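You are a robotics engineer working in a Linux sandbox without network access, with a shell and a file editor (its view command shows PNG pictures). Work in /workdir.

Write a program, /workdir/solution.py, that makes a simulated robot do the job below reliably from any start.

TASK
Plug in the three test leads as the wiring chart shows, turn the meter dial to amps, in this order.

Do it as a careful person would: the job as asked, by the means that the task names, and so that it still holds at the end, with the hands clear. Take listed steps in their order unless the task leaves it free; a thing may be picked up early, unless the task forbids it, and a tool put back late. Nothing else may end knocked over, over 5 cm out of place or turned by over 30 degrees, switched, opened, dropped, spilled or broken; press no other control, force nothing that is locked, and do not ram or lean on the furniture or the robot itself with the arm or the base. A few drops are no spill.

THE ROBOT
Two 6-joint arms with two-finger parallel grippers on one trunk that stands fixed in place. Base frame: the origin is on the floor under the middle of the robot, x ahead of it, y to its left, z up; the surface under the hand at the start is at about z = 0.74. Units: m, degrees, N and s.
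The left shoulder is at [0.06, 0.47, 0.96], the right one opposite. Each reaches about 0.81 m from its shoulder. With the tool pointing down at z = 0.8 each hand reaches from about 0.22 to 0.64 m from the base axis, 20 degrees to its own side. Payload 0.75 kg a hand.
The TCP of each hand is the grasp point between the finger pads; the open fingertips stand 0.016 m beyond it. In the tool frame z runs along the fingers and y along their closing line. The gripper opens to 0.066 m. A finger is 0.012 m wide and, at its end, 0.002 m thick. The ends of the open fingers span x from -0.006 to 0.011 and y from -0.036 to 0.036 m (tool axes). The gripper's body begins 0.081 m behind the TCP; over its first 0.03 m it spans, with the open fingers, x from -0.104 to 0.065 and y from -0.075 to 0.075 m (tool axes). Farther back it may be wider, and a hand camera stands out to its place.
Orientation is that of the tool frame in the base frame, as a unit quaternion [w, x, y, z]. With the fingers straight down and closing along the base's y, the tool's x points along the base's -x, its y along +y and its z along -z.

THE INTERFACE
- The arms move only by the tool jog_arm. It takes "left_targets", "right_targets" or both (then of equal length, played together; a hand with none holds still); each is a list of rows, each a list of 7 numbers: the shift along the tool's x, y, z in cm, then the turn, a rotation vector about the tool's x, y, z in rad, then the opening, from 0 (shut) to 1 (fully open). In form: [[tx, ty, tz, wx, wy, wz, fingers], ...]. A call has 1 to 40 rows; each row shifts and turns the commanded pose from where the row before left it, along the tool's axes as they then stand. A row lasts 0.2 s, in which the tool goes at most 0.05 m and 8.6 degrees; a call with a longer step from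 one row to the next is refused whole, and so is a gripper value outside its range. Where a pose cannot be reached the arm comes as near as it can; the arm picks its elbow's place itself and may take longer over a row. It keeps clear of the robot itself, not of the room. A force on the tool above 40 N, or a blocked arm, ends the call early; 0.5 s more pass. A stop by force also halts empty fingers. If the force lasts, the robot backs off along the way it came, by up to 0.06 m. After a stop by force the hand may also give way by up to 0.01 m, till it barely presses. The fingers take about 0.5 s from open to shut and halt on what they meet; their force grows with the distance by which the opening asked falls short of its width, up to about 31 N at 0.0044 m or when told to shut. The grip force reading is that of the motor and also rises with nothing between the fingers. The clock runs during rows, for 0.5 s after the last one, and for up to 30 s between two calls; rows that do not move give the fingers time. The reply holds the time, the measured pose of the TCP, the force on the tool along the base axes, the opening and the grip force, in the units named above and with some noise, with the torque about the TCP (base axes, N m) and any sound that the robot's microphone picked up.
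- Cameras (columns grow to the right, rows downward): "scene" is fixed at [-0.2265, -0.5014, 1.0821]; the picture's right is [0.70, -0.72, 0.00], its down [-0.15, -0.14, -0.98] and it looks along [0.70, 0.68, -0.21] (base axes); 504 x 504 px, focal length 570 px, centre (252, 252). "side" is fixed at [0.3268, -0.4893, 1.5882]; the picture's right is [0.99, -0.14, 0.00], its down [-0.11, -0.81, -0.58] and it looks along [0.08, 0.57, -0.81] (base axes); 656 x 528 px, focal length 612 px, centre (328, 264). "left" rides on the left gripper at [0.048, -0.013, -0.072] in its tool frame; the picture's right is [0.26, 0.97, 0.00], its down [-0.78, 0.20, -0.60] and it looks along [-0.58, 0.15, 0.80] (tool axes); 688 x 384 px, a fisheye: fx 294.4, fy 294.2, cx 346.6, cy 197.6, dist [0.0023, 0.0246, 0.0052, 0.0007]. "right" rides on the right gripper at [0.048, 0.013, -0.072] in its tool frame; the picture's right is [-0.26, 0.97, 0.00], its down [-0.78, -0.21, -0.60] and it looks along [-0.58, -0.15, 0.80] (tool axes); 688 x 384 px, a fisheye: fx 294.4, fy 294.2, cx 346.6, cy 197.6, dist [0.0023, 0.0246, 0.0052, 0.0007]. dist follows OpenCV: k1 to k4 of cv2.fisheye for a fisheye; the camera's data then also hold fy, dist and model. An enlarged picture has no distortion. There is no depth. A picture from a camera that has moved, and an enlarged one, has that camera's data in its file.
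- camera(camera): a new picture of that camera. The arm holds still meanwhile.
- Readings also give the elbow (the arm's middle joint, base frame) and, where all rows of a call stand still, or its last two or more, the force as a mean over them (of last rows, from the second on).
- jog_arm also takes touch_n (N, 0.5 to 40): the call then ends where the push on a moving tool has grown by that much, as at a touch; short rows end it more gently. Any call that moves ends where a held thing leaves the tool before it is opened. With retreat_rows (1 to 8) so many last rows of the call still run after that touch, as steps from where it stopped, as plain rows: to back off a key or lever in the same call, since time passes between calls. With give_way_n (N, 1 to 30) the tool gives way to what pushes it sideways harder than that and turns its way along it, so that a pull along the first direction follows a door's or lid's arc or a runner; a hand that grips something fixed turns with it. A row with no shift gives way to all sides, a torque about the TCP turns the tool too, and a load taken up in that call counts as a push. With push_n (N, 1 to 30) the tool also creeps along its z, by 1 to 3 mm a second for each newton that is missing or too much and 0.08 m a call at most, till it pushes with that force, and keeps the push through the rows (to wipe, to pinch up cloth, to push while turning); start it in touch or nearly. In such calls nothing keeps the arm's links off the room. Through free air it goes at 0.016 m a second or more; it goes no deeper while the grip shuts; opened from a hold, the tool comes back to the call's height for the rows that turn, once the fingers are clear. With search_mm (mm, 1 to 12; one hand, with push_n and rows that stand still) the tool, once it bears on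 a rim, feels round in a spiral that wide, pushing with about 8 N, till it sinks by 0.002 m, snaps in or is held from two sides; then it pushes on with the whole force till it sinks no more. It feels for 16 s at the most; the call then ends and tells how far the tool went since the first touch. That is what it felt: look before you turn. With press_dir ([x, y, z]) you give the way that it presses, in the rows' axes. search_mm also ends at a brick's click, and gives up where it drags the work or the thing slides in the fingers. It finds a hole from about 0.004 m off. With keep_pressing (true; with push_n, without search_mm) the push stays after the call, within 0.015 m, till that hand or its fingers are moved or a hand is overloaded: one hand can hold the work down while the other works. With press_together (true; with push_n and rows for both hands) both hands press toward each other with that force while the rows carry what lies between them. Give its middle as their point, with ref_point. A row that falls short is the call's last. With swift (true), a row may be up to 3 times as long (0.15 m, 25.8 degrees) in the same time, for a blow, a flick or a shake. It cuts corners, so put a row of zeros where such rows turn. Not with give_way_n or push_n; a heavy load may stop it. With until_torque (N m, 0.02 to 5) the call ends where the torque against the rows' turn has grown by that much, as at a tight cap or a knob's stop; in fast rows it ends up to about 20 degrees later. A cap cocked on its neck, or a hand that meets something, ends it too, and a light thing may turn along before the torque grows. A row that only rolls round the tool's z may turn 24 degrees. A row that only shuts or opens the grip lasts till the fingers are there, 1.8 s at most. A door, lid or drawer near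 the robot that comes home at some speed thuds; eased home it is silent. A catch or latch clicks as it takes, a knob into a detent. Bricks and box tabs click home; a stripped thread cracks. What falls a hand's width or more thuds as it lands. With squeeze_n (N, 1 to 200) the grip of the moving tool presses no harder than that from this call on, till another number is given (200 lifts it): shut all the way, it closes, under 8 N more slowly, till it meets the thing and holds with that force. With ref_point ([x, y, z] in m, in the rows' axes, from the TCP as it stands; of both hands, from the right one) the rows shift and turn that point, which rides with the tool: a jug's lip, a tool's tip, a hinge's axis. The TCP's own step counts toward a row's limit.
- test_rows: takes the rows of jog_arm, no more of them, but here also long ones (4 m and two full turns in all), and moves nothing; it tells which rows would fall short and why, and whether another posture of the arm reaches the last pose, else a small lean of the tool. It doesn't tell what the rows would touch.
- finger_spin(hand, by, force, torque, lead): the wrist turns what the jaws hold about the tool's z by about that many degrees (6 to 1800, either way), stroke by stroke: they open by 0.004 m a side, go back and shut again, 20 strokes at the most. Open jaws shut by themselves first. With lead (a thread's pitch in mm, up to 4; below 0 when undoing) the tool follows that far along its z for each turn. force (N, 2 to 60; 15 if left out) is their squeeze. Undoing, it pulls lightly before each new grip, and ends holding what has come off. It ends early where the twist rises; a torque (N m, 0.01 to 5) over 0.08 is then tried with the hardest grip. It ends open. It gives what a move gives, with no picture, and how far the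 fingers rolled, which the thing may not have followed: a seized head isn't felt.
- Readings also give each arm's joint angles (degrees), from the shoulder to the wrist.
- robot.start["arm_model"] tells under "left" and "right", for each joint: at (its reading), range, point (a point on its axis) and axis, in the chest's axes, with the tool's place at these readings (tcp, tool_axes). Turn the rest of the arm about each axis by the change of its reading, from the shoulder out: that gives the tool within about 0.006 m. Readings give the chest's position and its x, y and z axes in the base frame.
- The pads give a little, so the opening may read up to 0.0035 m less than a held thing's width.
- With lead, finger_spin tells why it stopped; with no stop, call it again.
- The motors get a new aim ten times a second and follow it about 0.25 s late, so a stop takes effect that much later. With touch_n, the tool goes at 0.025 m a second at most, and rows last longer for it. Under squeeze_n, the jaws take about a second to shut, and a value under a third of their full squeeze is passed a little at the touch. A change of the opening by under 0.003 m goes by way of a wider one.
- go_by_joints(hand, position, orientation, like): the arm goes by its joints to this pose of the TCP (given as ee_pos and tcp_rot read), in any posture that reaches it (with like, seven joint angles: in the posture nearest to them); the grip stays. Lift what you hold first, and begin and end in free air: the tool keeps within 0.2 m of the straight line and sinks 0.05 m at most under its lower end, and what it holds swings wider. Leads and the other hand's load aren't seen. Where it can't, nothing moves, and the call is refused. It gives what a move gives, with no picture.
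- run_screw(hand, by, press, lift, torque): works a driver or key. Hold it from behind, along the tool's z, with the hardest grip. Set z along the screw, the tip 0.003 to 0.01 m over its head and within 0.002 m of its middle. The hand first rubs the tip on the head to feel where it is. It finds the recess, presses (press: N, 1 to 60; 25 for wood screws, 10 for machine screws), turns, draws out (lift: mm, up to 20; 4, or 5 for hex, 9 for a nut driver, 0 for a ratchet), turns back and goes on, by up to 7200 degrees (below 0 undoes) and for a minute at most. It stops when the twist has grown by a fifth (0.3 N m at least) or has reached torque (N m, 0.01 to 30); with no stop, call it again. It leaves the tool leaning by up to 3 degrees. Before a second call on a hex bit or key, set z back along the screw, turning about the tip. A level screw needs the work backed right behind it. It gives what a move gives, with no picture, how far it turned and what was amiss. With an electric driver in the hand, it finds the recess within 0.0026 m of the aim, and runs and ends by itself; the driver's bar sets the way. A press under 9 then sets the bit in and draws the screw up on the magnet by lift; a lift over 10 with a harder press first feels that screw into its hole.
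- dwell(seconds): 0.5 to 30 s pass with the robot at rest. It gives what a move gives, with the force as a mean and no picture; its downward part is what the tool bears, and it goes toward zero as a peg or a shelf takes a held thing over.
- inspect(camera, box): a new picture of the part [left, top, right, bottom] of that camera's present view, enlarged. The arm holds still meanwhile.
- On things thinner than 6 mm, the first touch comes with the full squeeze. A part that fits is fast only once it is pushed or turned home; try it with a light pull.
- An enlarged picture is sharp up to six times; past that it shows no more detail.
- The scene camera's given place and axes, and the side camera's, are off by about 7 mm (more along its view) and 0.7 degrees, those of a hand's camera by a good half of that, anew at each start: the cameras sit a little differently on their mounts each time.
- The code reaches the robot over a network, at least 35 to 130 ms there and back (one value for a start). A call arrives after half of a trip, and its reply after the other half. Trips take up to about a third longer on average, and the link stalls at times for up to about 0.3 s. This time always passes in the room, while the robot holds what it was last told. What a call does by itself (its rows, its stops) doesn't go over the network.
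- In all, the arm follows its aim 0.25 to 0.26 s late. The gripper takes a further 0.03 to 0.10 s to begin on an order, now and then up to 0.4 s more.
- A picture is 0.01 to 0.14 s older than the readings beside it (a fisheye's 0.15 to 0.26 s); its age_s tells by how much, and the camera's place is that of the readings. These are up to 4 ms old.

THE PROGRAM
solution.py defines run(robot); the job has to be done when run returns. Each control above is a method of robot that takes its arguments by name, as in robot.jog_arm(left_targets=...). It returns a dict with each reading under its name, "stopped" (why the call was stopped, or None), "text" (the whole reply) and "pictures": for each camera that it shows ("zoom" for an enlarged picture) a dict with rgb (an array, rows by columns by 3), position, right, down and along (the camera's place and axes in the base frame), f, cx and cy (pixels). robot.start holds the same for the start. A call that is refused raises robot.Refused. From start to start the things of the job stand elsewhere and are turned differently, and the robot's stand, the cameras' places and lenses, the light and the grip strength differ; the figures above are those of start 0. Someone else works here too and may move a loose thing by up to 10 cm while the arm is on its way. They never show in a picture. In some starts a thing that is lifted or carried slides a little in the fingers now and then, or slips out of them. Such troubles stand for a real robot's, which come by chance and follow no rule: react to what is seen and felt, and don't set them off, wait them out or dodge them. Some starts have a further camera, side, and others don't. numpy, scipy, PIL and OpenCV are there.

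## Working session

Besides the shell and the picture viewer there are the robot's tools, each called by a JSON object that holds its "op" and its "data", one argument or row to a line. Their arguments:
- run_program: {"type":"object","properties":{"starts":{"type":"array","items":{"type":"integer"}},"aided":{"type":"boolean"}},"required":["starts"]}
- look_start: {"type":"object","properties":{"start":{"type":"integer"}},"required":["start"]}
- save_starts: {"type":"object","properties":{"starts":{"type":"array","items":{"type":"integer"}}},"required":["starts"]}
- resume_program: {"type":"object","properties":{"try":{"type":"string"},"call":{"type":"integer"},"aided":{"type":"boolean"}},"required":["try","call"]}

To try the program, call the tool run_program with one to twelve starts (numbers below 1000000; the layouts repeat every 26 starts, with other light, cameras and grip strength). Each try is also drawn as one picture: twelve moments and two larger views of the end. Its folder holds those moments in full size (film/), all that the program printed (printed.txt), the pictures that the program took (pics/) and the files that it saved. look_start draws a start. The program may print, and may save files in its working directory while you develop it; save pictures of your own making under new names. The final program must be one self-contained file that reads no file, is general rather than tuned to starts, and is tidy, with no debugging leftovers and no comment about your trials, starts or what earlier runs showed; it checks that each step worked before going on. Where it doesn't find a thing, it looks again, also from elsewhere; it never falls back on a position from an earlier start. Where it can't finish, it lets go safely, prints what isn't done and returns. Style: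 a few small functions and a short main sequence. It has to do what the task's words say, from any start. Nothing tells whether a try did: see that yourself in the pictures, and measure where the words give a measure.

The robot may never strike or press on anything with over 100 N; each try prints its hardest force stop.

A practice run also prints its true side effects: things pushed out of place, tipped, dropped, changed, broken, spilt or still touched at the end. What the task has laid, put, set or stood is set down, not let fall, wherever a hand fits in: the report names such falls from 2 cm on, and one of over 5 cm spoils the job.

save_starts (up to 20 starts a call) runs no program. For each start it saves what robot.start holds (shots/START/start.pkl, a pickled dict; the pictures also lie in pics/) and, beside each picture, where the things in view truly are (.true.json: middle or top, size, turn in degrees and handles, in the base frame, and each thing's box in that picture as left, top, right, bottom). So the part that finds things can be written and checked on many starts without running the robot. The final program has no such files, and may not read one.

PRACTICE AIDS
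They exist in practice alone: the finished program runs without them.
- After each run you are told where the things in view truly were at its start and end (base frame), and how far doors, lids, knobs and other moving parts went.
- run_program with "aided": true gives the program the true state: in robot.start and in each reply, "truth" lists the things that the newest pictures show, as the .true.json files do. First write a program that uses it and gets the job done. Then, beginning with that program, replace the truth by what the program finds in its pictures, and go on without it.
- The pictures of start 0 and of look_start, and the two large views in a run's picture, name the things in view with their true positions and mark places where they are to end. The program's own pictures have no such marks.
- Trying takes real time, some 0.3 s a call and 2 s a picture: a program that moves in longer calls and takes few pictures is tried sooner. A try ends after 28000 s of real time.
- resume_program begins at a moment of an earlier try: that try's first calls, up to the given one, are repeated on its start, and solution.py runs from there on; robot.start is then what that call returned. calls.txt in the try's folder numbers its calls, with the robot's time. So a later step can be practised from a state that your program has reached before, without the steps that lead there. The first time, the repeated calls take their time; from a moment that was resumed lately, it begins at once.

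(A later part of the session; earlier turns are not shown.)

```bash
cd /workdir && cat src/p4_bench.py && sed -n 1,260p src/p5_job.py
```

```text
# ---------------------------------------------------------------- the bench, and how to reach things on it

TABLE = 740.0
UP = np.array([0.0, 0.0, 1.0])
BODIES = {"supply": ((-52, 0, -180), (52, 140, 0)), "jig": ((-48, -60, -30), (48, 60, 2)),
          "meter": ((-47, -91, -36), (47, 91, 2))}
STAND = ((-500, -420, 0), (183, 420, 835))
DIAL_TOP = shift(0, -12, 17)
PIN_TIP, PIN_LENGTH = shift(31), 16
HAND_POINTS = np.vstack(
    [grid((-x, x), (-y, y), [z]) for x, y, z in ((6, 11, 14), (11, 16, 0), (16, 20, -15), (21, 27, -30), (28, 37, -52))]
    + [grid((-20, 5, 30), range(-75, 76, 15), (-78, -103)), grid((40, 64), (-26, -9, 9, 26), (-73, -100)),
       grid((-108, -75, -45), (-21, 21), (-98, -130)), grid((-35, 35), (-35, 35), (-150, -200, -240))])
HAND_MARGINS = 0.06 * norm(HAND_POINTS - (0, 0, 14), axis=1)

Plug = collections.namedtuple("Plug", "score colour pose")
Hold = collections.namedtuple("Hold", "lean side yaw back")


def grasp(lean, side=0, yaw=0, back=0, pitch=0):
    """The tool's pose on a plug whose pin points along x, with the fingertips down on the table.

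    The tool leans over the cable, so that its camera sees the pin. A plug with a pitch rests on its pin's tip.
    """
    depth = max(0, 0.65 * pitch - 4) / np.cos(np.radians(lean - pitch)) - 10 - abs(lean - pitch) / 12
    return shift(-5 - back - pitch / 8) @ turn(z=yaw) @ turn(x=side) @ turn(y=-lean) @ turn(x=180) @ shift(z=depth)


def pitch_of(plug):
    return np.degrees(np.arcsin(-plug[2, 0]))


def unrolled(plug):
    return shift(*place(plug)) @ turn(z=heading(plug[:, 0])) @ turn(y=pitch_of(plug))


def squared(hold):
    """The yaw that is left of a hold once the jaws have turned the plug square to themselves."""
    return 180 * round(hold.yaw / 180)


def above(tool, height):
    """The tool drawn back from a lying plug, which stays in sight between the fingers."""
    back = np.array([max(tool[2, 0], 0.15), 0, tool[2, 2]])
    return tool @ shift(*back * height / norm(back))


def facing(mouth, pin):
    """The tool drawn back from a socket, so that its camera sees the socket beyond the pin."""
    return mouth @ inv(pin) @ shift(*place(pin) - (44, 0, 85))


class Bench:
    """Where the devices and the loose plugs were last seen, and which sockets are filled."""

    def __init__(self):
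        self.faces, self.plugs, self.filled = {}, [], set()
        self.unseen = set(FACES)  # the devices that have to be looked for
        self.tried = collections.Counter()  # the arms and holds tried since the last plug went in
        self.fumbles = 0  # the grips that have failed in a row
        self.view = None  # the last look at the table

    def socket(self, device, name, bearing=0):
        """The frame of a socket's mouth, with x into the hole and z towards the hand."""
        return self.faces[device] @ shift(*SOCKETS[device][name]) @ turn(z=bearing) @ turn(y=90)

    def clearance(self, tool):
        boxes = [(np.eye(4), STAND)] + [(face, BODIES[device]) for device, face in self.faces.items()]
        boxes += [(self.socket(*socket), ((-65, -2, -2), (0, 2, 2))) for socket in self.filled]
        gaps = [np.where(HAND_POINTS[:, 2] < -60, carry(tool, HAND_POINTS)[:, 2] - TABLE, np.inf)]
        for pose, (low, high) in boxes:
            points = carry(inv(pose) @ tool, HAND_POINTS)
            outside = np.maximum(low - points, points - high)
            gaps.append(norm(np.maximum(outside, 0), axis=1) + np.minimum(outside.max(1), 0) - HAND_MARGINS)
        return np.min(gaps)

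    def ease(self, arm, tool, *approach):
        """Above zero if the arm can work at this pose, and the higher the more room it has."""
        slack, wrist_bend = arm.slack(tool), arm.inverse(tool)[4]
        return slack if slack < 0 else min(15, 2 * slack, wrist_bend / 2 - 7, *map(self.clearance, (tool, *approach)))

    def staleness(self, arm, hold):
        """How often this hold, or one like it, has been tried in vain."""
        return sum(count for (side, other), count in self.tried.items() if side == arm.side and norm(np.subtract(other, hold)) < 12)

    def picks(self, arms, plug, leans, sides, yaws, backs=(0,), room=0):
        """The arms and holds that can take a plug, each with its merit."""
        for arm, hold in itertools.product(arms, map(Hold._make, grid(leans, sides, yaws, backs))):
            tool = plug @ grasp(*hold)
            ease = self.ease(arm, tool, above(tool, 40), above(tool, 80))
            penalty = 0.6 * abs(hold.side) + 0.25 * abs(hold.yaw - squared(hold)) + 2.4 * hold.back ** 0.5 + 6 * self.staleness(arm, hold)
            if ease > room:
                yield min(ease, 2 * ease - 5) - penalty, arm, hold

    def best_bearing(self, arm, socket, hold):
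        """From which side of a socket the hand works best; returns the merit and the bearing."""
        middle, span = (90, 30) if socket[0] == "supply" else (-90, 50)
        options = [(-np.inf, middle)]
        for offset in range(-span, span + 1, 10):
            mouth, pin = self.socket(*socket, middle + offset), inv(hold) @ PIN_TIP
            ease = min(self.ease(arm, mouth @ shift(PIN_LENGTH) @ inv(pin)), self.ease(arm, facing(mouth, pin)) + 5)
            if ease > 0:
                options.append((ease - 5 * abs(offset) / span, middle + offset))
        return max(options)

    def good_enough(self, arms, socket):
        """The merit that a way of plugging in needs; it falls with each try."""
        best = max(self.best_bearing(arm, socket, grasp(40))[0] for arm in arms)
        return min(5, best - 3) - 2 * sum(self.tried.values())

    def plan_plugging(self, arms, plug, socket):
        """An arm and a hold with which the plug can be both picked up and pushed in, if there are any."""
        options, needed = [], self.good_enough(arms, socket)
        for arm, lean in itertools.product(arms, (40, 33, 26)):
            merit = self.best_bearing(arm, socket, grasp(lean))[0]
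            if merit > needed:
                options += [(merit + 0.6 * lean + ease, arm, hold)
                            for ease, _, hold in self.picks([arm], plug, [lean], range(-14, 15, 7), range(-24, 25, 12), room=3)]
        return best_fit(options)[1:] if options else None

    def free_spots(self, plug, anchor, view):
        """Poses for a plug on the table with their costs: best where the mat is bare and the lead can swing round flat."""
        front = min(self.socket(device, name)[0, 3] for device in SOCKETS for name in SOCKETS[device])
        right, left = self.faces["meter"][1, 3] - 90, self.faces["supply"][1, 3] + 100
        spots = []
        for x, y, swing in grid(np.arange(265, max(front - 60, 330), 25), np.arange(right, left, 25), range(-180, 180, 15)):
            spot = shift(x, y, TABLE + 6) @ turn(z=heading(plug[:, 0]) + swing)
            from_pivot = place(shift(150) @ inv(plug) @ spot)[:2]
            slack = np.interp(from_pivot[0], (50, 150), (1, 0.3))
            buckling = slack * abs(swing - heading(from_pivot)) / 5 + max(0, 110 - norm(from_pivot)) / 4
            if anchor is None or 110 < distance(spot, anchor) < 340:
                clutter = min(15, 200 * view.covered(spot)) if view else 0
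                spots.append((abs(distance(spot, plug) - 50) / 25 + buckling + clutter, spot))
        return sorted(spots, key=lambda spot: spot[0])

    def plan_shifting(self, arms, plug, socket, anchor, view=None):
        """An arm, a hold and the tool's pose for laying a plug where it can be taken up properly."""
        able = [arm for arm in arms if self.best_bearing(arm, socket, grasp(40))[0] > self.good_enough(arms, socket)]
        handy = list(itertools.islice(((cost, spot) for cost, spot in self.free_spots(plug, anchor, view)
                                       if any(arm.slack(spot @ grasp(40)) > 8 and self.clearance(spot @ grasp(40)) > 20
                                              for arm in able)), 150))
        picks = [*self.picks(arms, plug, range(-26, 41, 11), range(-20, 21, 10), range(-30, 31, 15)),
                 *self.picks(arms, plug, range(-26, 20, 11), range(-20, 21, 10), range(150, 211, 15)),
                 *self.picks(arms, plug, range(-15, 30, 11), (-10, 0, 10), range(-40, 41, 20), backs=(45, 70, 95))]
        options = []
        for merit, arm, hold in sorted(picks, key=lambda pick: -pick[0])[:40]:
            for cost, spot in handy:
                tool = spot @ grasp(hold.lean, 0, squared(hold), hold.back)
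                if self.ease(arm, tool) > 4 and arm.turns_short_way(plug @ grasp(*hold), tool):
                    options.append((merit - cost, arm, hold, tool))
                    break
        if not options:
            raise Trouble("a plug lies out of reach")
        return best_fit(options)[1:]


# ---------------------------------------------------------------- looking and getting about

WIDE, CLOSE = [186, 0, 506, 320], [216, 50, 476, 310]
FINGERTIPS = shift(2.5, 0, 16)
INSIDE = 7  # a pin that is deeper than this has found the hole
PLUG_WIDTHS, LEAD_WIDTHS = (9, 13.5), (0.5, 5)  # as the shut fingers read them
FLAT = (20, 20, 20, 0.5, 0.5, 20)
LIKELY = {"black": 0.53, "yellow": 0.57, "red": 0.62}


class Hand(Arm):
    """An arm with its camera, at work on the bench."""

    def __init__(self, robot, side, bench):
        super().__init__(robot, side)
        self.bench, self.other = bench, None
        self.rest_pose = shift(260, -400 * self.sign, 1050) @ turn(y=180)
        self.mount, self.mount_score = None, 0.42
        self.load = None  # the plug in the fingers, as it lay, and the tool's pose as it was taken

    def see(self, box):
        view = View(self.robot.inspect(camera=self.side, box=box)["pictures"]["zoom"])
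        if self.mount is None:
            self.mount = inv(self.forward(self.joints, as_read=True)) @ view.pose
        if self.mount_score < 0.7 and self.width > 40:
            self.find_mount(view)
        view.pose = self.pose @ self.mount
        note(pose=view.pose, tool=self.pose)  #D
        return view

    def find_mount(self, view):
        """Work out where the camera truly sits, from where it sees the fingertips."""
        look = fingertips(self.width)
        guesses = [self.pose @ FINGERTIPS @ shift(-0.55 * z, 0, z) for z in range(-12, 13, 4)]
        score, tips = view.align(look, view.search(look, guesses, 14, 0.8)[0], (0.8, 0.3), (20, 20, 20, 0.05, 0.05, 0.5))
        say("mount", self.side, round(score, 2), place(inv(self.pose @ FINGERTIPS) @ tips))  #D
        if score > self.mount_score:
            self.mount, self.mount_score = FINGERTIPS @ inv(tips) @ view.pose, score

    def travel(self, goal, *onward):
        """Go to the goal, high enough to clear what stands on the way, with the other arm out of it."""
        if goal is not self.rest_pose:
            self.other.park()
        for height in max(self.pose[2, 3], goal[2, 3]) + np.arange(0, 200, 30):
            stops = [raised(self.pose, height), raised(goal, height)]
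            if height > 990 or all(self.bench.clearance(self.forward(joints)) > 25 for joints in self.line(*stops)):
                break
        self.move(*[stop for stop, end in zip(stops, (self.pose, goal)) if distance(stop, end) > 1], goal, *onward)

    def park(self):
        if distance(self.pose, self.rest_pose) > 30:
            self.travel(self.rest_pose)

    def look_at(self, point, slant=0):
        """Look down at a point of the bench, and note the devices and the loose plugs that show."""
        self.forget_tilt()
        self.opening = FULL_OPENING
        target = shift(*point[:2], TABLE + 20) @ turn(z=0.7 * heading(point[:2] - self.shoulder[:2]))
        poses = [target @ turn(y=195 - tilt) @ shift(78, 20 * self.sign, -230)
                 for tilt in sorted(range(0, 66, 5), key=lambda tilt: abs(tilt - slant))]
        self.travel(max(poses, key=lambda pose: min(0, self.slack(pose), pose[0, 3] - 190)))
        view = self.see(WIDE)
        faces = sorted(((*find_face(view, device), device) for device in FACES), key=lambda found: -found[0])
        say("   faces", [(d, round(sc, 2)) for sc, _, d in faces])  #D
        faces = {device: pose for score, pose, device in faces if score > (0.4 if device in self.bench.unseen else 0.5)}
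        self.bench.unseen -= set(faces)
        self.bench.filled -= {(device, name) for device, name in self.bench.filled
                              if device in faces and hole_shows(view, faces[device], device, name)}
        fix = next((self.level(upright(device, pose), UP) for device, pose in faces.items()), np.eye(4))
        view.pose, self.bench.view = fix @ view.pose, view
        self.bench.faces.update({device: standing(device, fix @ pose) for device, pose in faces.items()})
        plugs = [plug for plug in find_plugs(view) if all(
            view.apart(plug.pose, self.bench.socket(*socket) @ shift(-15)) > (35 if socket in WIRING[plug.colour] else 15)
            for socket in self.bench.filled)]
        self.bench.plugs = plugs + [old for old in self.bench.plugs if not any(
            new.colour == old.colour and distance(new.pose, old.pose) < 60 for new in plugs)]
        self.forget_tilt()
        say("LOOK", self.side, point[:2], {d: brief(self.bench.faces[d]) for d in faces}, [f"{p.colour} {p.score:.2f} {brief(p.pose)}" for p in plugs])  #D
        return plugs


def upright(device, face):
    return face[:3, 1 if device == "supply" else 2]


def standing(device, face):
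    """The nearest pose in which the device stands flat on the table."""
    pose = shift(*place(face)[:2], TABLE) @ turn(z=heading(face[:, 0]))
    return pose @ (turn(x=90) if device == "supply" else shift(z=-BODIES[device][0][2]))


def find_face(view, device):
    if device == "supply":
        guesses = [shift(*view.ground(TABLE + 70)) @ turn(z=yaw) @ turn(x=90) @ shift(0, -70, depth)
                   for yaw in range(-150, -29, 15) for depth in range(-160, 161, 40)]
    else:
        guesses = [shift(*view.ground(TABLE - BODIES[device][0][2])) @ turn(z=yaw) for yaw in range(-160, -19, 5)]
    return view.align(FACES[device], view.search(FACES[device], guesses, 180, 3)[0], (3, 1.5, 0.8), (20, 20, 20, 10, 10, 10))


def hole_shows(view, face, device, name):
    x, y = SOCKETS[device][name]
    look = FACES[device]._replace(window=(x - 6, x + 6, y - 6, y + 6))
    say("   hole", device, name, view.align(look, face, [0.5], (1, 1, 0.1, 0.1, 0.1, 0.1))[0])  #D
    return view.align(look, face, [0.5], (1, 1, 0.1, 0.1, 0.1, 0.1))[0] > 0.55


def find_plugs(view):
    table = shift(*view.ground(TABLE + 6))
    reach, yaws = 0.7 * distance(view.pose, table), np.array([turn(z=yaw) for yaw in range(0, 360, 12)])
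    fits, plugs = [], []
    for colour, look in PLUGS.items():
        guesses = view.search(look, table @ yaws, reach, 2, count=5)
        guesses += [view.search(look, spot @ yaws, 10, 2)[0] for spot in view.spots(colour, table, reach)]
        fits += [(*view.align(look, guess @ turn(z=flip), (1.5, 0.8), FLAT), colour)
                 for guess in guesses if view.colour(guess) == colour for flip in (0, 180)]
    for score, pose, colour in sorted(fits, key=lambda fit: -fit[0]):
        if score > LIKELY[colour] - 0.08 and all(view.apart(pose, plug.pose) > 9 for plug in plugs):
            plugs.append(Plug(score - LIKELY[colour], colour, pose))
    return plugs


def nearest(hands, point):
    return min(hands, key=lambda hand: norm(hand.shoulder[:2] - point[:2]))


def find_devices(hands, bench):
    """Look for each unseen device where it last stood, and then along the back of the bench."""
    for device, face in list(bench.faces.items()):
        if device in bench.unseen:
            nearest(hands, place(face)).look_at(place(face), 25)
    for slant, x, y in grid((25, 40), (540, 620, 460), (190, 20, -170, -300, -60, 320)):
        if not bench.unseen:
            return
        nearest(hands, (x, y)).look_at(np.array([x, y]), int(slant))
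    raise Trouble("a device wasn't found")


def order_leads(hands):
    """The order in which no lead gets wound round another: one that lies on top first, else the one nearer the devices."""
    votes = collections.Counter(itertools.combinations(WIRING, 2))
    for point in grid([400], (-190, -50, 90, 230)):
        hand = nearest(hands, point)
        hand.look_at(point, 10)
        courses = hand.bench.view.courses(shift(z=TABLE + 2), (200, 560, point[1] - 170, point[1] + 170))
        for (first, x, shown), (second, other_x, other_shown) in itertools.permutations(courses, 2):
            votes[first, second] += np.sum(x > other_x) + 500 * np.sum((abs(x - other_x) < 2) & (shown > other_shown + 0.4))
    say("VOTES", dict(votes))  #D
    return max(itertools.permutations(WIRING), key=lambda order: sum(map(votes.__getitem__, itertools.combinations(order, 2))))


def find_plug(hands, bench, colour, side):
    """Look for a lead's loose plug where one was seen, then on this side of the bench (1 is left), then all over."""
    places = np.vstack([grid([370], (190, 60, 320, -60, -190, -320)), grid([490, 270], (200, 350, 50, -90, -230, -370))])
    for slant, needed in ((10, 0), (0, -0.04), (35, -0.08)):
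        hints = [place(plug.pose) for plug in bench.plugs if plug.colour == colour and plug.score > needed - 0.04]
        for point in [*sorted(hints, key=lambda at: -side * at[1]), *places * (1, side)]:
            plugs = nearest(hands, point).look_at(point, slant)
            found = [plug for plug in plugs if plug.colour == colour and plug.score > needed]
            if found:
                return max(found, key=lambda plug: side * plug.pose[1, 3])
    raise Trouble(f"no loose {colour} plug was found")


# ---------------------------------------------------------------- handling plugs


def sight_plug(hand, colour, guess, reach, pitches):
    """Find a lying plug from close by; its lead may have rolled it onto an edge, or may hold its tail up."""
    view, look, cells = hand.see(CLOSE), PLUGS[colour], (1.2, 0.6, 0.3)
    guesses = [shift(*place(guess)) @ turn(z=heading(guess[:, 0]) + yaw) for yaw in range(-20, 21, 10)]
    score, plain = view.align(look, view.search(look, guesses, reach, 1.2)[0], cells, FLAT)
    fits = [(score, plain), view.align(look, plain @ turn(x=45), cells, FLAT)]
    for pitch in pitches:
        score, pose = view.align(look, plain @ turn(y=pitch), cells, (20, 20, 20, 0.5, 15, 20))
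        if 12 < pitch_of(pose) < 50 and distance(pose, plain) < 12:
            fits.append((score - 0.04, pose @ turn(y=-6)))  # Such a fit overrates the pitch.
    score, pose = best_fit(fits)
    say("sight", colour, round(score, 2), brief(pose), place(inv(guess) @ pose), rotation_vector(inv(guess) @ pose))  #D
    if pitch_of(pose) > 5: say("PITCH", round(pitch_of(pose)), [round(float(f[0]), 2) for f in fits])  #D
    note(plug=pose, colour=colour)  #D
    if score < LIKELY[colour] - 0.2 or view.colour(pose) != colour:
        raise Trouble(f"the {colour} plug isn't where it was seen")
    return unrolled(pose)


def hover(hand, hold, tool):
    """Begin a try with this hold: bring the open hand over the tool's pose; returns its height there."""
    hand.bench.tried[hand.side, tuple(hold)] += 1
    hand.bench.fumbles += 1
    for x, y in grid((330, 400), (0, -150 * hand.sign)):
        if hand.mount_score < 0.57:  # The fingertips show best against the bare mat.
            hand.look_at(np.array([x, y]))
    hand.opening = 56
    height = next((h for h in range(100, 160, 15) if hand.bench.clearance(above(tool, h)) > 20), 160)
    hand.travel(above(tool, height))
    return height


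def straddle(hand, plug, hold, pitches=()):
    """Set the fingertips down on either side of a lying plug; returns its pitch."""
    def tool(pose):
        if hand.slack(pose @ grasp(*hold)) < -8:
            raise Trouble(f"the {plug.colour} plug can't be reached as it lies")
        return pose @ grasp(*hold, pitch_of(pose))

    height = hover(hand, hold, tool(plug.pose))
    first, start = sight_plug(hand, plug.colour, plug.pose, 30, pitches), place(hand.pose)
    hand.opening = 36
    hand.move(above(tool(first), height - 15), above(tool(first), 30))
    pose = sight_plug(hand, plug.colour, first, 14, pitches)
    if pitch_of(pose) > 5:
        hand.move(above(tool(pose), 28))
        pose = sight_plug(hand, plug.colour, pose, 14, pitches)
    else:
        way = place(hand.pose) - start
        pose[:3, 3] = place(hand.level(place(first) - place(pose) + way, way) @ pose)
    say("tilt", rotation_vector(hand.tilt))  #D
    hand.opening = 22 + 0.35 * abs(hold.yaw - squared(hold))
    hand.move(above(tool(pose), 14), step=10)
    touch_down(hand, tool(pose))
    hand.load = plug._replace(pose=pose), hand.pose
    return pitch_of(pose)


def close_in(hand, hold):
    """Narrow the jaws, so that the fingers slip off whatever lies beside the plug and reach the table."""
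    hand.grip(15 + 0.15 * abs(hold.yaw - squared(hold)))
    touch_down(hand, hand.pose)


def lift(hand, plug, widths=PLUG_WIDTHS):
    hand.grip(0)
    hand.move(above(hand.pose, 18), step=10)
    say("width", hand.width)  #D
    check_grip(hand, widths)
    hand.bench.fumbles = 0
    hand.bench.plugs = [other for other in hand.bench.plugs if other.colour != plug.colour or distance(other.pose, plug.pose) > 40]


def pick_up(hand, plug, hold):
    """Take a lying plug deep between the fingers; returns its pose in the tool's frame."""
    pitch = straddle(hand, plug, hold, (20, 40))
    close_in(hand, hold)
    lean = heading([-hand.pose[2, 2], hand.pose[2, 0]]) + pitch
    lift(hand, plug)
    held = sight_held(hand, plug.colour, inv(grasp(lean, pitch=pitch)) @ shift(z=1.6 - abs(hold.side) / 12))
    hand.move(above(hand.pose, 70))
    hand.forget_tilt()
    return held


def shift_plug(hand, plug, hold, tool):
    """Take a plug by its top, above any lead that lies beside it, and lay it down with the tool at this pose."""
    straddle(hand, plug, hold)
    if abs(hold.side) > 10:
        close_in(hand, hold)
    else:
        hand.move(shift(z=3.5 - abs(hold.side) / 5) @ hand.pose)
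    lift(hand, plug)
```

```bash
cd /workdir && sed -n 260,601p src/p5_job.py; cat src/x6.py; cat tools/t19.py; cat tools/build.sh tools/final.sh
```

```text
    lift(hand, plug)
    hand.forget_tilt()
    lay_down(hand, tool)


def tow_plug(hand, plug, hold, tool):
    """Pinch the lead behind a plug that lies too close to something, and lay it down with the tool at this pose."""
    height = hover(hand, hold, plug.pose @ grasp(*hold))
    guess = plug.pose @ shift(-5 - hold.back, 0, -4)
    lead = hand.see(CLOSE).search(LEADS[plug.colour], [guess @ turn(z=yaw) for yaw in range(-32, 33, 8)], hold.back / 4, 1)[0]
    pinch = plug.pose @ shift(y=-place(inv(lead) @ guess)[1]) @ grasp(*hold)
    say("lead", place(inv(guess) @ lead), heading((inv(guess) @ lead)[:, 0]))  #D
    hand.opening = 24
    hand.move(above(pinch, height - 15), above(pinch, 22), step=15)
    touch_down(hand, pinch)
    hand.load = plug, hand.pose
    lift(hand, plug, LEAD_WIDTHS)
    lay_down(hand, tool)


def advance(hand, held, frame, step, free):
    """Step a held frame along this frame's x axis until it meets something; up to `free` that is unlikely."""
    axis, drag = frame[:3, 0], 9
    depth = depth_in(hand, held, frame)
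    for _ in range(12):
        hand.nudge(held, frame @ shift(depth + step), axis)
        trace("step", hand, held, frame)  #D
        before, depth = depth, depth_in(hand, held, frame)
        if -hand.force @ axis > drag + 6 or hand.strain(held) @ axis > (3.5 if depth > free else 6):
            return
        drag = np.clip(-hand.force @ axis, 3, drag)
        if before + 0.7 * step < depth < free:
            hand.tare()


def touch_down(hand, tool):
    """Lower the hand to this pose, and on until it bears lightly on what is under it."""
    frame = shift(*place(tool @ FINGERTIPS)) @ turn(y=90)
    tips = inv(tool) @ frame
    advance(hand, tips, frame, 3.8, -5)
    hand.press(tips, hand.pose @ tips, 2)
    trace("down", hand, tips, frame)  #D


def sight_held(hand, colour, held):
    """The pose of the plug in the fingers: its pitch from the whole of it, its place from its front against the mat."""
    def front(guess):
        look = PLUGS[colour]._replace(window=(8, 36, -10, 10), palette=hues)
        score, pose = view.align(look, view.search(look, [guess], 9, 0.3)[0], (0.3, 0.15), (10, 10, 0.01, 0.01, 0.01, 0.3))
        return pose if score > 0.25 else guess

    view = hand.see(CLOSE)
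    rough = front(hand.pose @ held)
    whole = PLUGS[colour]._replace(window=(-30, 36, -10, 10), palette=tones)
    fits = [view.align(whole, rough @ turn(y=pitch), (0.6, 0.3, 0.15), (10, 10, 10, 0.01, 15, 1)) for pitch in (-10, 0, 15)]
    pitch = discounted(rotation_vector(inv(rough) @ best_fit(fits)[1])[1], 3)
    pose = front(rough @ PIN_TIP @ turn(y=pitch) @ inv(PIN_TIP))
    say("in hand", place(inv(hand.pose @ held) @ rough), "pitch", round(pitch, 1), "tip", place(inv(rough @ PIN_TIP) @ best_fit(fits)[1] @ PIN_TIP))  #D
    note(plug=pose, colour=colour)  #D
    return inv(hand.pose) @ pose


def check_grip(hand, widths=PLUG_WIDTHS):
    if not widths[0] < hand.width < widths[1]:
        raise Trouble("the fingers don't hold what they should")


def lay_down(hand, tool):
    plug, taken = hand.load
    hand.travel(above(tool, 55), above(tool, 24))
    touch_down(hand, tool)
    hand.relax()
    hand.grip(24)
    hand.load = None
    hand.bench.plugs.append(plug._replace(pose=tool @ inv(taken) @ plug.pose))
    hand.move(above(hand.pose, 90))


def sight_socket(hand, socket, bearing, reach):
    """Find the socket from close by, level the hand by its device, and return the frame of its mouth."""
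    device, bench = socket[0], hand.bench
    view, look, face = hand.see(WIDE), FACES[device]._replace(window=SOCKET_ROWS[device]), bench.faces[device]
    row = shift(y=SOCKETS[device][socket[1]][1])
    guesses = [face @ row @ shift(z=z) @ turn(z=yaw) @ inv(row) for yaw, z in grid((-6, 0, 6), range(-18, 19, 6))
               if max(abs(yaw), abs(z)) < reach / 2]
    score, face = view.align(look, view.search(look, guesses, reach, 1.2)[0], (1.2, 0.6, 0.3))
    if score < 0.35: say("LOW socket", score)  #D
    if score < 0.35:
        raise Trouble(f"the {device} isn't where it was seen")
    note(face=face, socket=socket)  #D
    old = bench.socket(*socket, bearing)  #D
    bench.faces[device] = hand.level(upright(device, face), UP) @ face
    say("socket", round(score, 2), "moved", place(inv(old) @ bench.socket(*socket, bearing)), "tilt", rotation_vector(hand.tilt))  #D
    return bench.socket(*socket, bearing)


def depth_in(hand, pin, mouth):
    return place(inv(mouth) @ hand.pose @ pin)[0]


def push_home(hand, pin, mouth):
    """Push harder and harder until the pin snaps home, wiggling it where it sticks; give up if it stands on the face."""
    start = inv(mouth) @ hand.pose @ pin
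    attitude, depth, force = start, start[0, 3], 1
    wiggles = itertools.cycle(np.roll(CIRCLE[::9], 1, axis=1))
    for needed in [-PIN_LENGTH] * 5 + [2] * 5 + [INSIDE] * 6:
        before, depth = depth, depth_in(hand, pin, mouth)
        if hand.snapped or force > 22 or not needed < depth < PIN_LENGTH + 10:
            break
        if force > 11 and depth < before + 1:
            attitude = turn(*next(wiggles) * np.interp(depth, (INSIDE, 12), (5, 2.5)))
        elif force < 12 and depth > INSIDE:
            attitude = np.eye(4)
        force = force + 2 if depth > INSIDE else min(force + 2, 12)
        hand.press(pin, mouth @ tilted(shift(depth, *start[1:3, 3]), attitude[:3, :3]), force)
        trace(f"push {force}", hand, pin, mouth)  #D
    hand.press(pin, hand.pose @ pin, 7 if hand.snapped else 4)


def as_felt(hand, pin, mouth):
    """A picture leaves open how far off the pin's tip is; the depth at which it met the face tells."""
    eye, tip = (place(inv(mouth) @ hand.pose @ frame) for frame in (hand.mount, pin))
    say("touch", tip, "on face", tip + (eye - tip) * tip[0] / (tip[0] - eye[0]))  #D
    note(pin=pin)  #D
    return shift(*(place(pin) - place(hand.mount)) * np.interp(tip[0], (-4, 2, 3.5), (-4, 2, 0)) / (eye[0] - tip[0])) @ pin


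def regrip(hand, pin, mouth):
    """Let go of a plug that sticks askew, so that it lines up with the hole, and take it again; returns its pin."""
    depth = min(depth_in(hand, pin, mouth), 12)
    hand.relax()
    hand.grip(16)
    for _ in range(3):
        if distance(hand.pose @ pin, mouth @ shift(depth - 0.5)) > 2:
            hand.nudge(pin, mouth @ shift(depth - 0.5), np.zeros(3))
    hand.tare()
    hand.grip(0)
    trace(f"REGRIP {depth:.1f} {hand.width:.1f}", hand, pin, mouth)  #D
    check_grip(hand)
    return pin @ shift(depth - depth_in(hand, pin, mouth))


def seat(hand, pin, socket, bearing):
    """Push the pin home, and again while a picture shows it part of the way in; false if it stands on the face."""
    mouth = hand.bench.socket(*socket, bearing)
    for needed in [3] + [INSIDE] * 4:
        push_home(hand, pin, mouth)
        if hand.snapped:
            break
        with contextlib.suppress(Trouble):  # The fingers may hide the socket by now.
            mouth = sight_socket(hand, socket, bearing, 8)
        if depth_in(hand, pin, mouth) < needed:
            return False
        if depth_in(hand, pin, mouth) > INSIDE:
            pin = regrip(hand, pin, mouth)
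    return True


def feed(hand, pin, socket, bearing):
    """Set the pin into the socket and seat it; if it lands on the face, lift it and aim a little differently."""
    for aim in ((0, 0.3), (0, 0.8), (0, -1.2), (0.8, 2), (-1, 0), (1, -2)):
        mouth = hand.bench.socket(*socket, bearing) @ shift(0, *aim)
        hand.move(mouth @ shift(-20) @ inv(pin), mouth @ shift(-11) @ inv(pin), step=10)
        hand.nudge(pin, mouth @ shift(-7), mouth[:3, 0])
        hand.tare()
        check_grip(hand)
        mouth = sight_socket(hand, socket, bearing, 8)
        note(pin=pin)  #D
        advance(hand, pin, mouth @ shift(0, *aim), 2.5, -3.5)
        if seat(hand, pin, socket, bearing):
            return
        pin = as_felt(hand, pin, hand.bench.socket(*socket, bearing))


def plug_in(hand, held, socket):
    bench = hand.bench
    mark(bench, hand, held=held, socket=socket)  #D
    bearing = bench.best_bearing(hand, socket, inv(held))[1]
    pin, mouth = held @ PIN_TIP, bench.socket(*socket, bearing)
    say("INSERT", socket, hand.side, "bearing", np.round(bench.best_bearing(hand, socket, inv(held))), hand.inverse(mouth @ inv(pin)).round())  #D
    hand.travel(shift(*mouth[:3, :3] @ (-30, 0, 25)) @ facing(mouth, pin), facing(mouth, pin))
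    check_grip(hand)
    sight_socket(hand, socket, bearing, 40)
    hand.snapped = False
    with contextlib.suppress(Trouble):
        feed(hand, pin, socket, bearing)
    say("RESULT", socket, hand.snapped)  #D
    hand.relax()
    mouth = bench.socket(*socket, bearing)
    if hand.snapped or socket[0] != "supply" and depth_in(hand, pin, mouth) > INSIDE:  # A pull would lift a light device.
        hand.load = None
        hand.grip(19)
    elif depth_in(hand, pin, mouth) > -5:
        hand.move(shift(*-30 * mouth[:3, 0]) @ hand.pose, step=4)
    if not hand.snapped:
        raise Trouble(f"the plug didn't go into {socket[0]} {socket[1]}")
    bench.filled.add(socket)
    bench.tried.clear()
    hand.move(hand.pose @ shift(z=-30), shift(z=40) @ hand.pose @ shift(z=-70), step=12)
    hand.forget_tilt()


def connect(hands, bench, colour):
    """Plug in a loose end of a lead, or lay it where it can be taken; true once both ends are in."""
    sockets = [socket for socket in WIRING[colour] if socket not in bench.filled]
    if not sockets:
        return True
    anchor = next((bench.socket(*socket) for socket in WIRING[colour] if socket in bench.filled), None)
    plug = find_plug(hands, bench, colour, 1 if sockets[0] == WIRING[colour][0] else -1)
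    socket = sockets[0 if plug.pose[1, 0] > 0 else -1]
    plan = bench.plan_plugging(hands, plug.pose, socket)
    if plan and bench.fumbles % 2 == 0:
        hand, hold = plan
        say("PICK", colour, brief(plug.pose), hand.side, "for", socket, np.array(hold))  #D
        plug_in(hand, pick_up(hand, plug, hold), socket)
    else:
        hand, _, spot = bench.plan_shifting(hands, plug.pose, socket, anchor)
        hand.look_at(place(spot))
        hand, hold, spot = bench.plan_shifting(hands, plug.pose, socket, anchor, bench.view)
        say("SHIFT", colour, brief(plug.pose), hand.side, "to", brief(spot), np.array(hold))  #D
        (tow_plug if hold.back else shift_plug)(hand, plug, hold, spot)
    return bench.filled >= set(WIRING[colour])


# ---------------------------------------------------------------- the dial


def sight_dial(hand, reach):
    """Find the meter from above; returns how far its dial stands turned from OFF."""
    view, look, face = hand.see(WIDE), FACES["meter"], hand.bench.faces["meter"]
    guesses = [face @ shift(z=z) @ turn(z=yaw) for yaw in range(-15, 16, 5) for z in (-12, 0, 12)]
    score, face = view.align(look, view.search(look, guesses, reach, 1.5)[0], (1.5, 0.8, 0.5))
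    if score < 0.35:
        raise Trouble("the meter isn't where it was seen")
    guesses = [face @ DIAL_TOP @ turn(z=180 - angle) for angle in range(-6, 142, 3)]
    pointer = view.search(DIAL, guesses, 1.5, 0.5)[0]
    if view.align(DIAL, pointer, [0.5], (2, 2, 0.1, 0.1, 0.1, 2))[0] < 0.4:
        raise Trouble("the dial's pointer doesn't show")
    note(dial=pointer)  #D
    say("dial", round(score, 2), "moved", place(inv(hand.bench.faces["meter"]) @ face), rotation_vector(inv(hand.bench.faces["meter"]) @ face), "angle", round(-heading(-(inv(face) @ pointer)[:, 0])))  #D
    hand.bench.faces["meter"] = hand.level(upright("meter", face), UP) @ face
    return -heading(-(inv(face) @ pointer)[:, 0])


def turn_dial(hands, bench):
    """Push the tail of the dial's bar round with shut fingers; true if the dial then points at amps.

    The hand leans in from the side without leads and doesn't roll, so that it can't wind one up.
    """
    hand = nearest(hands, place(bench.faces["meter"]))

    def finger(bearing, angle, radius, height):
        top = bench.faces["meter"] @ DIAL_TOP @ shift(*carry(turn(z=-angle), (radius, 7, height)))
        return top @ turn(z=bearing) @ turn(y=215) @ inv(FINGERTIPS)

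    def merit(bearing):
        return min(hand.slack(finger(bearing, AMPS, 14, -5)), 16) + bearing / 5 - 6 * bench.staleness(hand, (0, 0, bearing, 0))

    bearing = max(range(-20, 21, 5), key=merit)
    bench.tried[hand.side, (0, 0, bearing, 0)] += 1
    hand.opening = 0.5
    hand.travel(finger(bearing, 0, 55, 70))
    angle = sight_dial(hand, 60)
    for overshoot in (14, 24):
        if angle > AMPS - 4:
            break
        hand.move(finger(bearing, 0, 45, 45))
        angle = sight_dial(hand, 20)
        hand.move(finger(bearing, angle - 30, 16, 12), finger(bearing, angle - 30, 14, -2), step=10)
        say("at dial", bearing, place(inv(bench.faces["meter"] @ DIAL_TOP) @ hand.pose @ FINGERTIPS), hand.joints.round())  #D
        for turned in np.arange(AMPS + overshoot, angle - 30, -15)[::-1]:
            hand.nudge(FINGERTIPS, finger(bearing, turned, 14, -5) @ FINGERTIPS, np.zeros(3))
            say("  turn", turned, place(turn(z=turned) @ inv(bench.faces["meter"] @ DIAL_TOP) @ hand.pose @ FINGERTIPS), hand.strain(FINGERTIPS), hand.force)  #D
        hand.move(finger(bearing, AMPS - 25, 15, 10), finger(bearing, 0, 20, 65), finger(bearing, 0, 55, 70), step=12)
        angle = sight_dial(hand, 40)
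    hand.forget_tilt()
    return angle > AMPS - 4


# ---------------------------------------------------------------- the job


def let_go(hand):
    """After a mishap, lay a held plug back where it came from and lift the hand clear."""
    if distance(hand.pose, hand.rest_pose) < 30:
        return
    try:
        hand.relax()
        hand.forget_tilt()
        if not (hand.load and hand.width > 2):
            hand.load = None
            hand.grip(19)
        hand.move(hand.pose @ shift(z=-20), shift(z=30) @ hand.pose @ shift(z=-35), step=15)
        if hand.adrift:
            hand.rebase()
        if hand.load:
            lay_down(hand, hand.load[1])
    finally:
        hand.load = None
        hand.grip(24)


def persist(step, hands, bench, *details):
    """Repeat a step until it says that it is done, looking anew after each mishap."""
    mishaps = (Trouble, hands[0].robot.Refused)
    for _ in range(9):
        try:
            find_devices(hands, bench)
            mark(bench, hands[0])  #D
            if step(hands, bench, *details):
                return True
        except mishaps as mishap:
            print(f"Trying again: {mishap}")
            say(f"TROUBLE #{SPY[0].n}", mishap)  #D
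            bench.unseen = set(FACES)
            for hand in hands:
                with contextlib.suppress(*mishaps):
                    let_go(hand)
    return False


def wire_up(hands, bench):
    """Look at all devices anew, and plug in whichever lead isn't in its sockets."""
    bench.unseen = set(FACES)
    return all(persist(connect, hands, bench, colour) for colour in WIRING)


def run(robot):
    bench = Bench()
    hands = [Hand(robot, side, bench) for side in ("left", "right")]
    hands[0].other, hands[1].other = hands[::-1]
    restore(bench, hands)  #D
    wired = wire_up(hands, bench) and wire_up(hands, bench)  # The second round checks the first.
    if wired and persist(turn_dial, hands, bench):
        print("All three leads are plugged in, and the dial points at amps.")
        say("ALL DONE")  #D
    else:
        empty = [" ".join(socket) for sockets in WIRING.values() for socket in sockets if socket not in bench.filled]
        print("Not done:", ", ".join([f"the plug for {socket}" for socket in empty] + ["the dial"]))
    for hand in hands:
        with contextlib.suppress(Trouble, robot.Refused):
            hand.park()
def _run(robot):
    bench = Bench()
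    hands = [Hand(robot, side, bench) for side in ("left", "right")]
    hands[0].other, hands[1].other = hands[::-1]
    find_devices(hands, bench)
    print(order_leads(hands))
from lib import *
ims=[]
for run in sum([sorted(glob.glob('runs/'+a+'*')) for a in sys.argv[1:]],[]):
    L=[l for l in entries(run) if l.get('tag','look')=='look']
    if 'tag' not in L[0]: L=L[-4:]
    near=collections.Counter(); top=collections.defaultdict(list)
    for l in L:
        v=view(l); v.pose=l.get('pose',v.pose); y=v.ground(TABLE)[1]; W=(200,560,y-170,y+170)
        C=list(v.courses(shift(z=TABLE+2),W))
        im=np.ascontiguousarray(v.unwarp(shift(z=TABLE+2),W,1)[0][...,::-1])
        for (a,x,s),(b,ox,os_) in itertools.permutations(C,2):
            near[a[0]+b[0]]+=int(np.sum(x>ox)); m=(abs(x-ox)<2)&(s>os_+.4)
            if m.any(): top[a[0]+b[0]].append(int(m.sum())); r=np.flatnonzero(m)[0]; cv2.circle(im,(int(x[r]),int(r/2)),12,COLOURS[a][::-1],1)
        for a,x,s in C:
            for r in np.flatnonzero(x==x)[::8]: cv2.circle(im,(int(x[r])-7,int(r/2)),1,(255,255,255) if a=='black' else COLOURS[a][::-1],-1)
        ims.append(im[:339,:359])
    print(run,int(run.split('start')[1])%26,{k:v for k,v in near.items() if v},dict(top))
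ims=ims[:16]
while len(ims)%4: ims.append(0*ims[0])
cv2.imwrite('v/o.png',np.vstack([np.hstack(ims[i:i+4]) for i in range(0,len(ims),4)]))
cd /workdir; cat src/p[0-9]*.py src/dbg.py $@ > solution.py; python3 -c "import ast;ast.parse(open('solution.py').read())"
cd /workdir; cat src/p[0-9]*.py | grep -v '#D$' | python3 -c "import sys;print(sys.stdin.read().rstrip('\n'))" > solution.py; python3 -c "import ast;ast.parse(open('solution.py').read())"; wc -l solution.py; grep -n "say(\|note(\|mark(\|trace(\|SPY\|brief(" solution.py
```

```bash
cd /workdir && ls runs | tail -30; ls -d runs/015* runs/016*; cat tools/lib.py; cat src/dbg.py
```

```text
038_start106
038_start111
038_start113
038_start114
038_start121
038_start97
038_start98
038_start99
039_start47
040_start102
040_start103
040_start106
040_start99
041_start102
042_start130
042_start131
042_start132
042_start134
042_start137
042_start141
042_start144
042_start151
042_start153
042_start154
042_start155
042_start177
043_start132
043_start135
043_start148
043_start154
runs/015_start54
runs/015_start55
runs/016_start57
runs/016_start61
runs/016_start66
runs/016_start73
runs/016_start77
runs/016_start85
import json,glob,pickle,sys,time,os
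exec(''.join(open(f).read() for f in sorted(glob.glob('src/p[0-9]*.py'))))
from mont import mont
np.set_printoptions(precision=1, suppress=True, linewidth=200)
def entries(run):
    log=pickle.load(open(run+'/log.pkl','rb'))
    fs=[f for f in sorted(glob.glob(run+'/pics/*.png')) if '/000_' not in f]
    fs=fs[len(fs)-len(log):]
    for l,f in zip(log,fs): l['file']=f
    return log
def view(l):
    p=dict(l['pic']);p['rgb']=cv2.imread(l['file'])[...,::-1];return View(p)
def tool(l):
    s=l['args']['camera'];T=shift(*np.multiply(l['state'][s+'_ee_pos'],1000));T[:3,:3]=Rotation.from_quat(np.roll(l['state'][s+'_tcp_rot'],-1)).as_matrix();return T
def truth(run):
    T=pickle.load(open(run+'/truth.pkl','rb'));F={};PL=[]
    for t in T:
        D=shift(*np.multiply(t['centre'][:2],1000),740)@turn(z=t.get('yaw',0))
        if t['name']=='bench supply':F['supply']=D@shift(y=-90)@turn(x=90)
        if t['name']=='test jig':F['jig']=D@shift(z=30)
        if t['name']=='orange multimeter':F['meter']=D@shift(z=36)
    for c in('black','yellow','red'):
        Ld=[t for t in T if t['name']==c+' test lead']
        for t in T:
            if t['name']==c+' banana plug' and Ld:
                p=np.array(t['centre'])*1000;e=min(np.array(Ld[0]['corners'])*1000,key=lambda e:norm(e-p))
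                if all(norm(p-place(o))>8 for _,o in PL): PL.append((c,shift(*p)@turn(z=heading(p-e))))
    return F,PL
def proj(v,P):
    u=carry(inv(v.pose),P)@v.lens.T;return u[...,:2]/u[...,2:]
def overlay(v,items,crop=None,size=300,gain=1):
    im=cv2.convertScaleAbs(v.rgb[...,::-1],alpha=gain);o=np.zeros(2);k=size/im.shape[0]
    if crop:
        look,pose=items[0][:2];w=look.window;u=proj(v,carry(pose,grid(w[:2],w[2:],[0])));c=(u.min(0)+u.max(0))/2;h=np.ptp(u,axis=0).max()/2*crop;o=c-h;k=size/2/h
    im=cv2.warpAffine(blur(im,max(.01,.4/k)),np.array([[k,0,-o[0]*k],[0,k,-o[1]*k]]),(size,size),flags=cv2.INTER_CUBIC)
    for it in items:
        for _,p in it[0].parts:
            cv2.polylines(im,[cv2.convexHull(np.int32((proj(v,carry(it[1],p))-o)*k*16))],True,(255,255,0),1,cv2.LINE_AA,4)
        if len(it)>2: cv2.putText(im,it[2],tuple(int(x) for x in np.clip((proj(v,place(it[1]))-o)*k+[10,0],0,size-30)),0,.45,(255,255,255))
    return im
RUNS=sorted(glob.glob('runs/015_*')+glob.glob('runs/016_*'))
def flat(v,pose,w,k):
    seen=inv(v.pose)@pose;W=v.lens@seen[:3,[0,1,3]]@[[1/k,0,w[0]],[0,1/k,w[2]],[0,0,1]]
    return cv2.warpPerspective(v.rgb[...,::-1],W,(int((w[1]-w[0])*k),int((w[3]-w[2])*k)),flags=cv2.WARP_INVERSE_MAP|cv2.INTER_CUBIC)
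def marks(im,w,k,step=5):
    im=np.ascontiguousarray(np.uint8(np.clip(im,0,255)))
    for x in range(-200,200,step):
        for y in range(-200,200,step):
            cv2.drawMarker(im,(int((x-w[0])*k),int((y-w[2])*k)),(255,255,0),0,3 if x and y else 7)
        if x%(2*step)==0:
            cv2.putText(im,str(x),(int((x-w[0])*k)-8,12),0,.35,(0,255,255));cv2.putText(im,str(x),(0,int((x-w[2])*k)+4),0,.35,(0,255,255))
    return im
def cview(run,l):
    v=view(l);v.pose=tool(l)@pickle.load(open('dev/mounts.pkl','rb'))[run,l['args']['camera']];return v
def scatter(pts,xr,yr,title,step=0.5,size=260):
    im=np.full((size,size,3),255,np.uint8); f=lambda x,y:(int((x-xr[0])/(xr[1]-xr[0])*size),int(size-(y-yr[0])/(yr[1]-yr[0])*size))
    for g in np.arange(-40,41)*step:
        c=(0,0,0) if g==0 else (215,215,215); cv2.line(im,f(g,yr[0]),f(g,yr[1]),c); cv2.line(im,f(xr[0],g),f(xr[1],g),c)
    for x,y,c in pts: cv2.circle(im,f(x,y),1,c,-1)
    cv2.putText(im,title,(3,12),0,.4,(0,0,0)); cv2.rectangle(im,(0,0),(size-1,size-1),(0,128,0)); return im

# ================================================================ development aids
import builtins, pickle, time, traceback
np.set_printoptions(precision=1, suppress=True, linewidth=200)
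LOG = []; SPY = []; CALLS = []
def say(*a):
    with open("out.txt", "a") as f: builtins.print(*a, file=f)
def note(**k): LOG[-1].update({a: np.array(b) if isinstance(b, np.ndarray) else b for a, b in k.items()})
def brief(T): return "(%d %d %d|%d)" % (*place(T).round(), heading(T[:, 0]))
def trace(tag, hand, held, frame): say("  " + tag, place(inv(frame) @ hand.pose @ held), rotation_vector(inv(frame) @ hand.pose @ held).round().astype(int), "s", (hand.strain(held) @ frame[:3, :3]).round().astype(int), "F", (-hand.force @ frame[:3, :3]).round().astype(int))
STATE = None
def mark(bench, hand, **extra):
    say("MARK", SPY[0].n, 't', SPY[0].last['time'])
    pickle.dump((SPY[0].n, dict(bench.__dict__, view=None, plugs=[tuple(p) for p in bench.plugs]), {h.side: {k: (tuple(v[0]), v[1]) if k == 'load' and v else v for k, v in h.__dict__.items() if k not in ('robot', 'bench', 'other')} for h in (hand, hand.other)}, hand.side, extra), open(f'state{SPY[0].n}.pkl', 'wb'))
def restore(bench, hands):
    if STATE:
        import base64
        SPY[0].n, b, hs, side, extra = pickle.loads(base64.b64decode(STATE))
        bench.__dict__.update(b, plugs=[Plug(*p) for p in b['plugs']])
        for h in hands: h.__dict__.update(hs[h.side]); h.load = h.load and (Plug(*h.load[0]), h.load[1])
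        if extra: plug_in(hands[side == 'right'], **extra)
class Spy:
    def __init__(s, robot):
        s.r = robot; s.Refused = robot.Refused; s.n = 0; s.t0 = time.time(); SPY.append(s)
        s.start = s.last = robot.start if 'time' in robot.start else robot.dwell(seconds=0.5)
    def __getattr__(s, name):
        def call(**k):
            if s.last['time'] > 1300: raise RuntimeError('too long')
            r = getattr(s.r, name)(**k); s.n += 1
            if 'time' in r:
                s.last = r; d = k.get('hand', 'left' if 'left_targets' in k else 'right')
                extra = [l for l in r['text'].split('\n') if l and not l.startswith(('time:', 'left_', 'right_', 'chest', 'stops so far', 'left joints', 'right joints'))]
                say(f"   #{s.n} {d[0]}{len(k.get(d+'_targets',[]))} t={r['time']} rt={time.time()-s.t0:.0f} p={np.multiply(r[d+'_ee_pos'],1000)} q={np.delete(r[d+'_joint angles'],2).round().astype(int)} F={np.array(r[d+'_wrist_force'])} w={r[d+'_width']*1000:.1f}")
                if extra or r['stopped']: say(f"EVENT #{s.n}", r['stopped'] or '', [e for e in extra if e != r['stopped']])
            for key, p in r.get('pictures', {}).items():
                q = dict(p); q['rgb'] = None
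                LOG.append(dict(n=s.n, key=key, args=k, pic=q, truth=r.get('truth'), state={a: b for a, b in s.last.items() if a not in ('pictures', 'text', 'truth')}))
                say(f"   #{s.n} pic")
            return r
        return call
_run = run
def run(robot):
    try: _run(Spy(robot))
    except Exception: say("CRASH", traceback.format_exc()[-700:])
    finally:
        say("END t", SPY[0].last['time'], "rt", round(time.time() - SPY[0].t0)); pickle.dump(LOG, open('log.pkl', 'wb')); pickle.dump(CALLS, open('calls.pkl', 'wb'))
```

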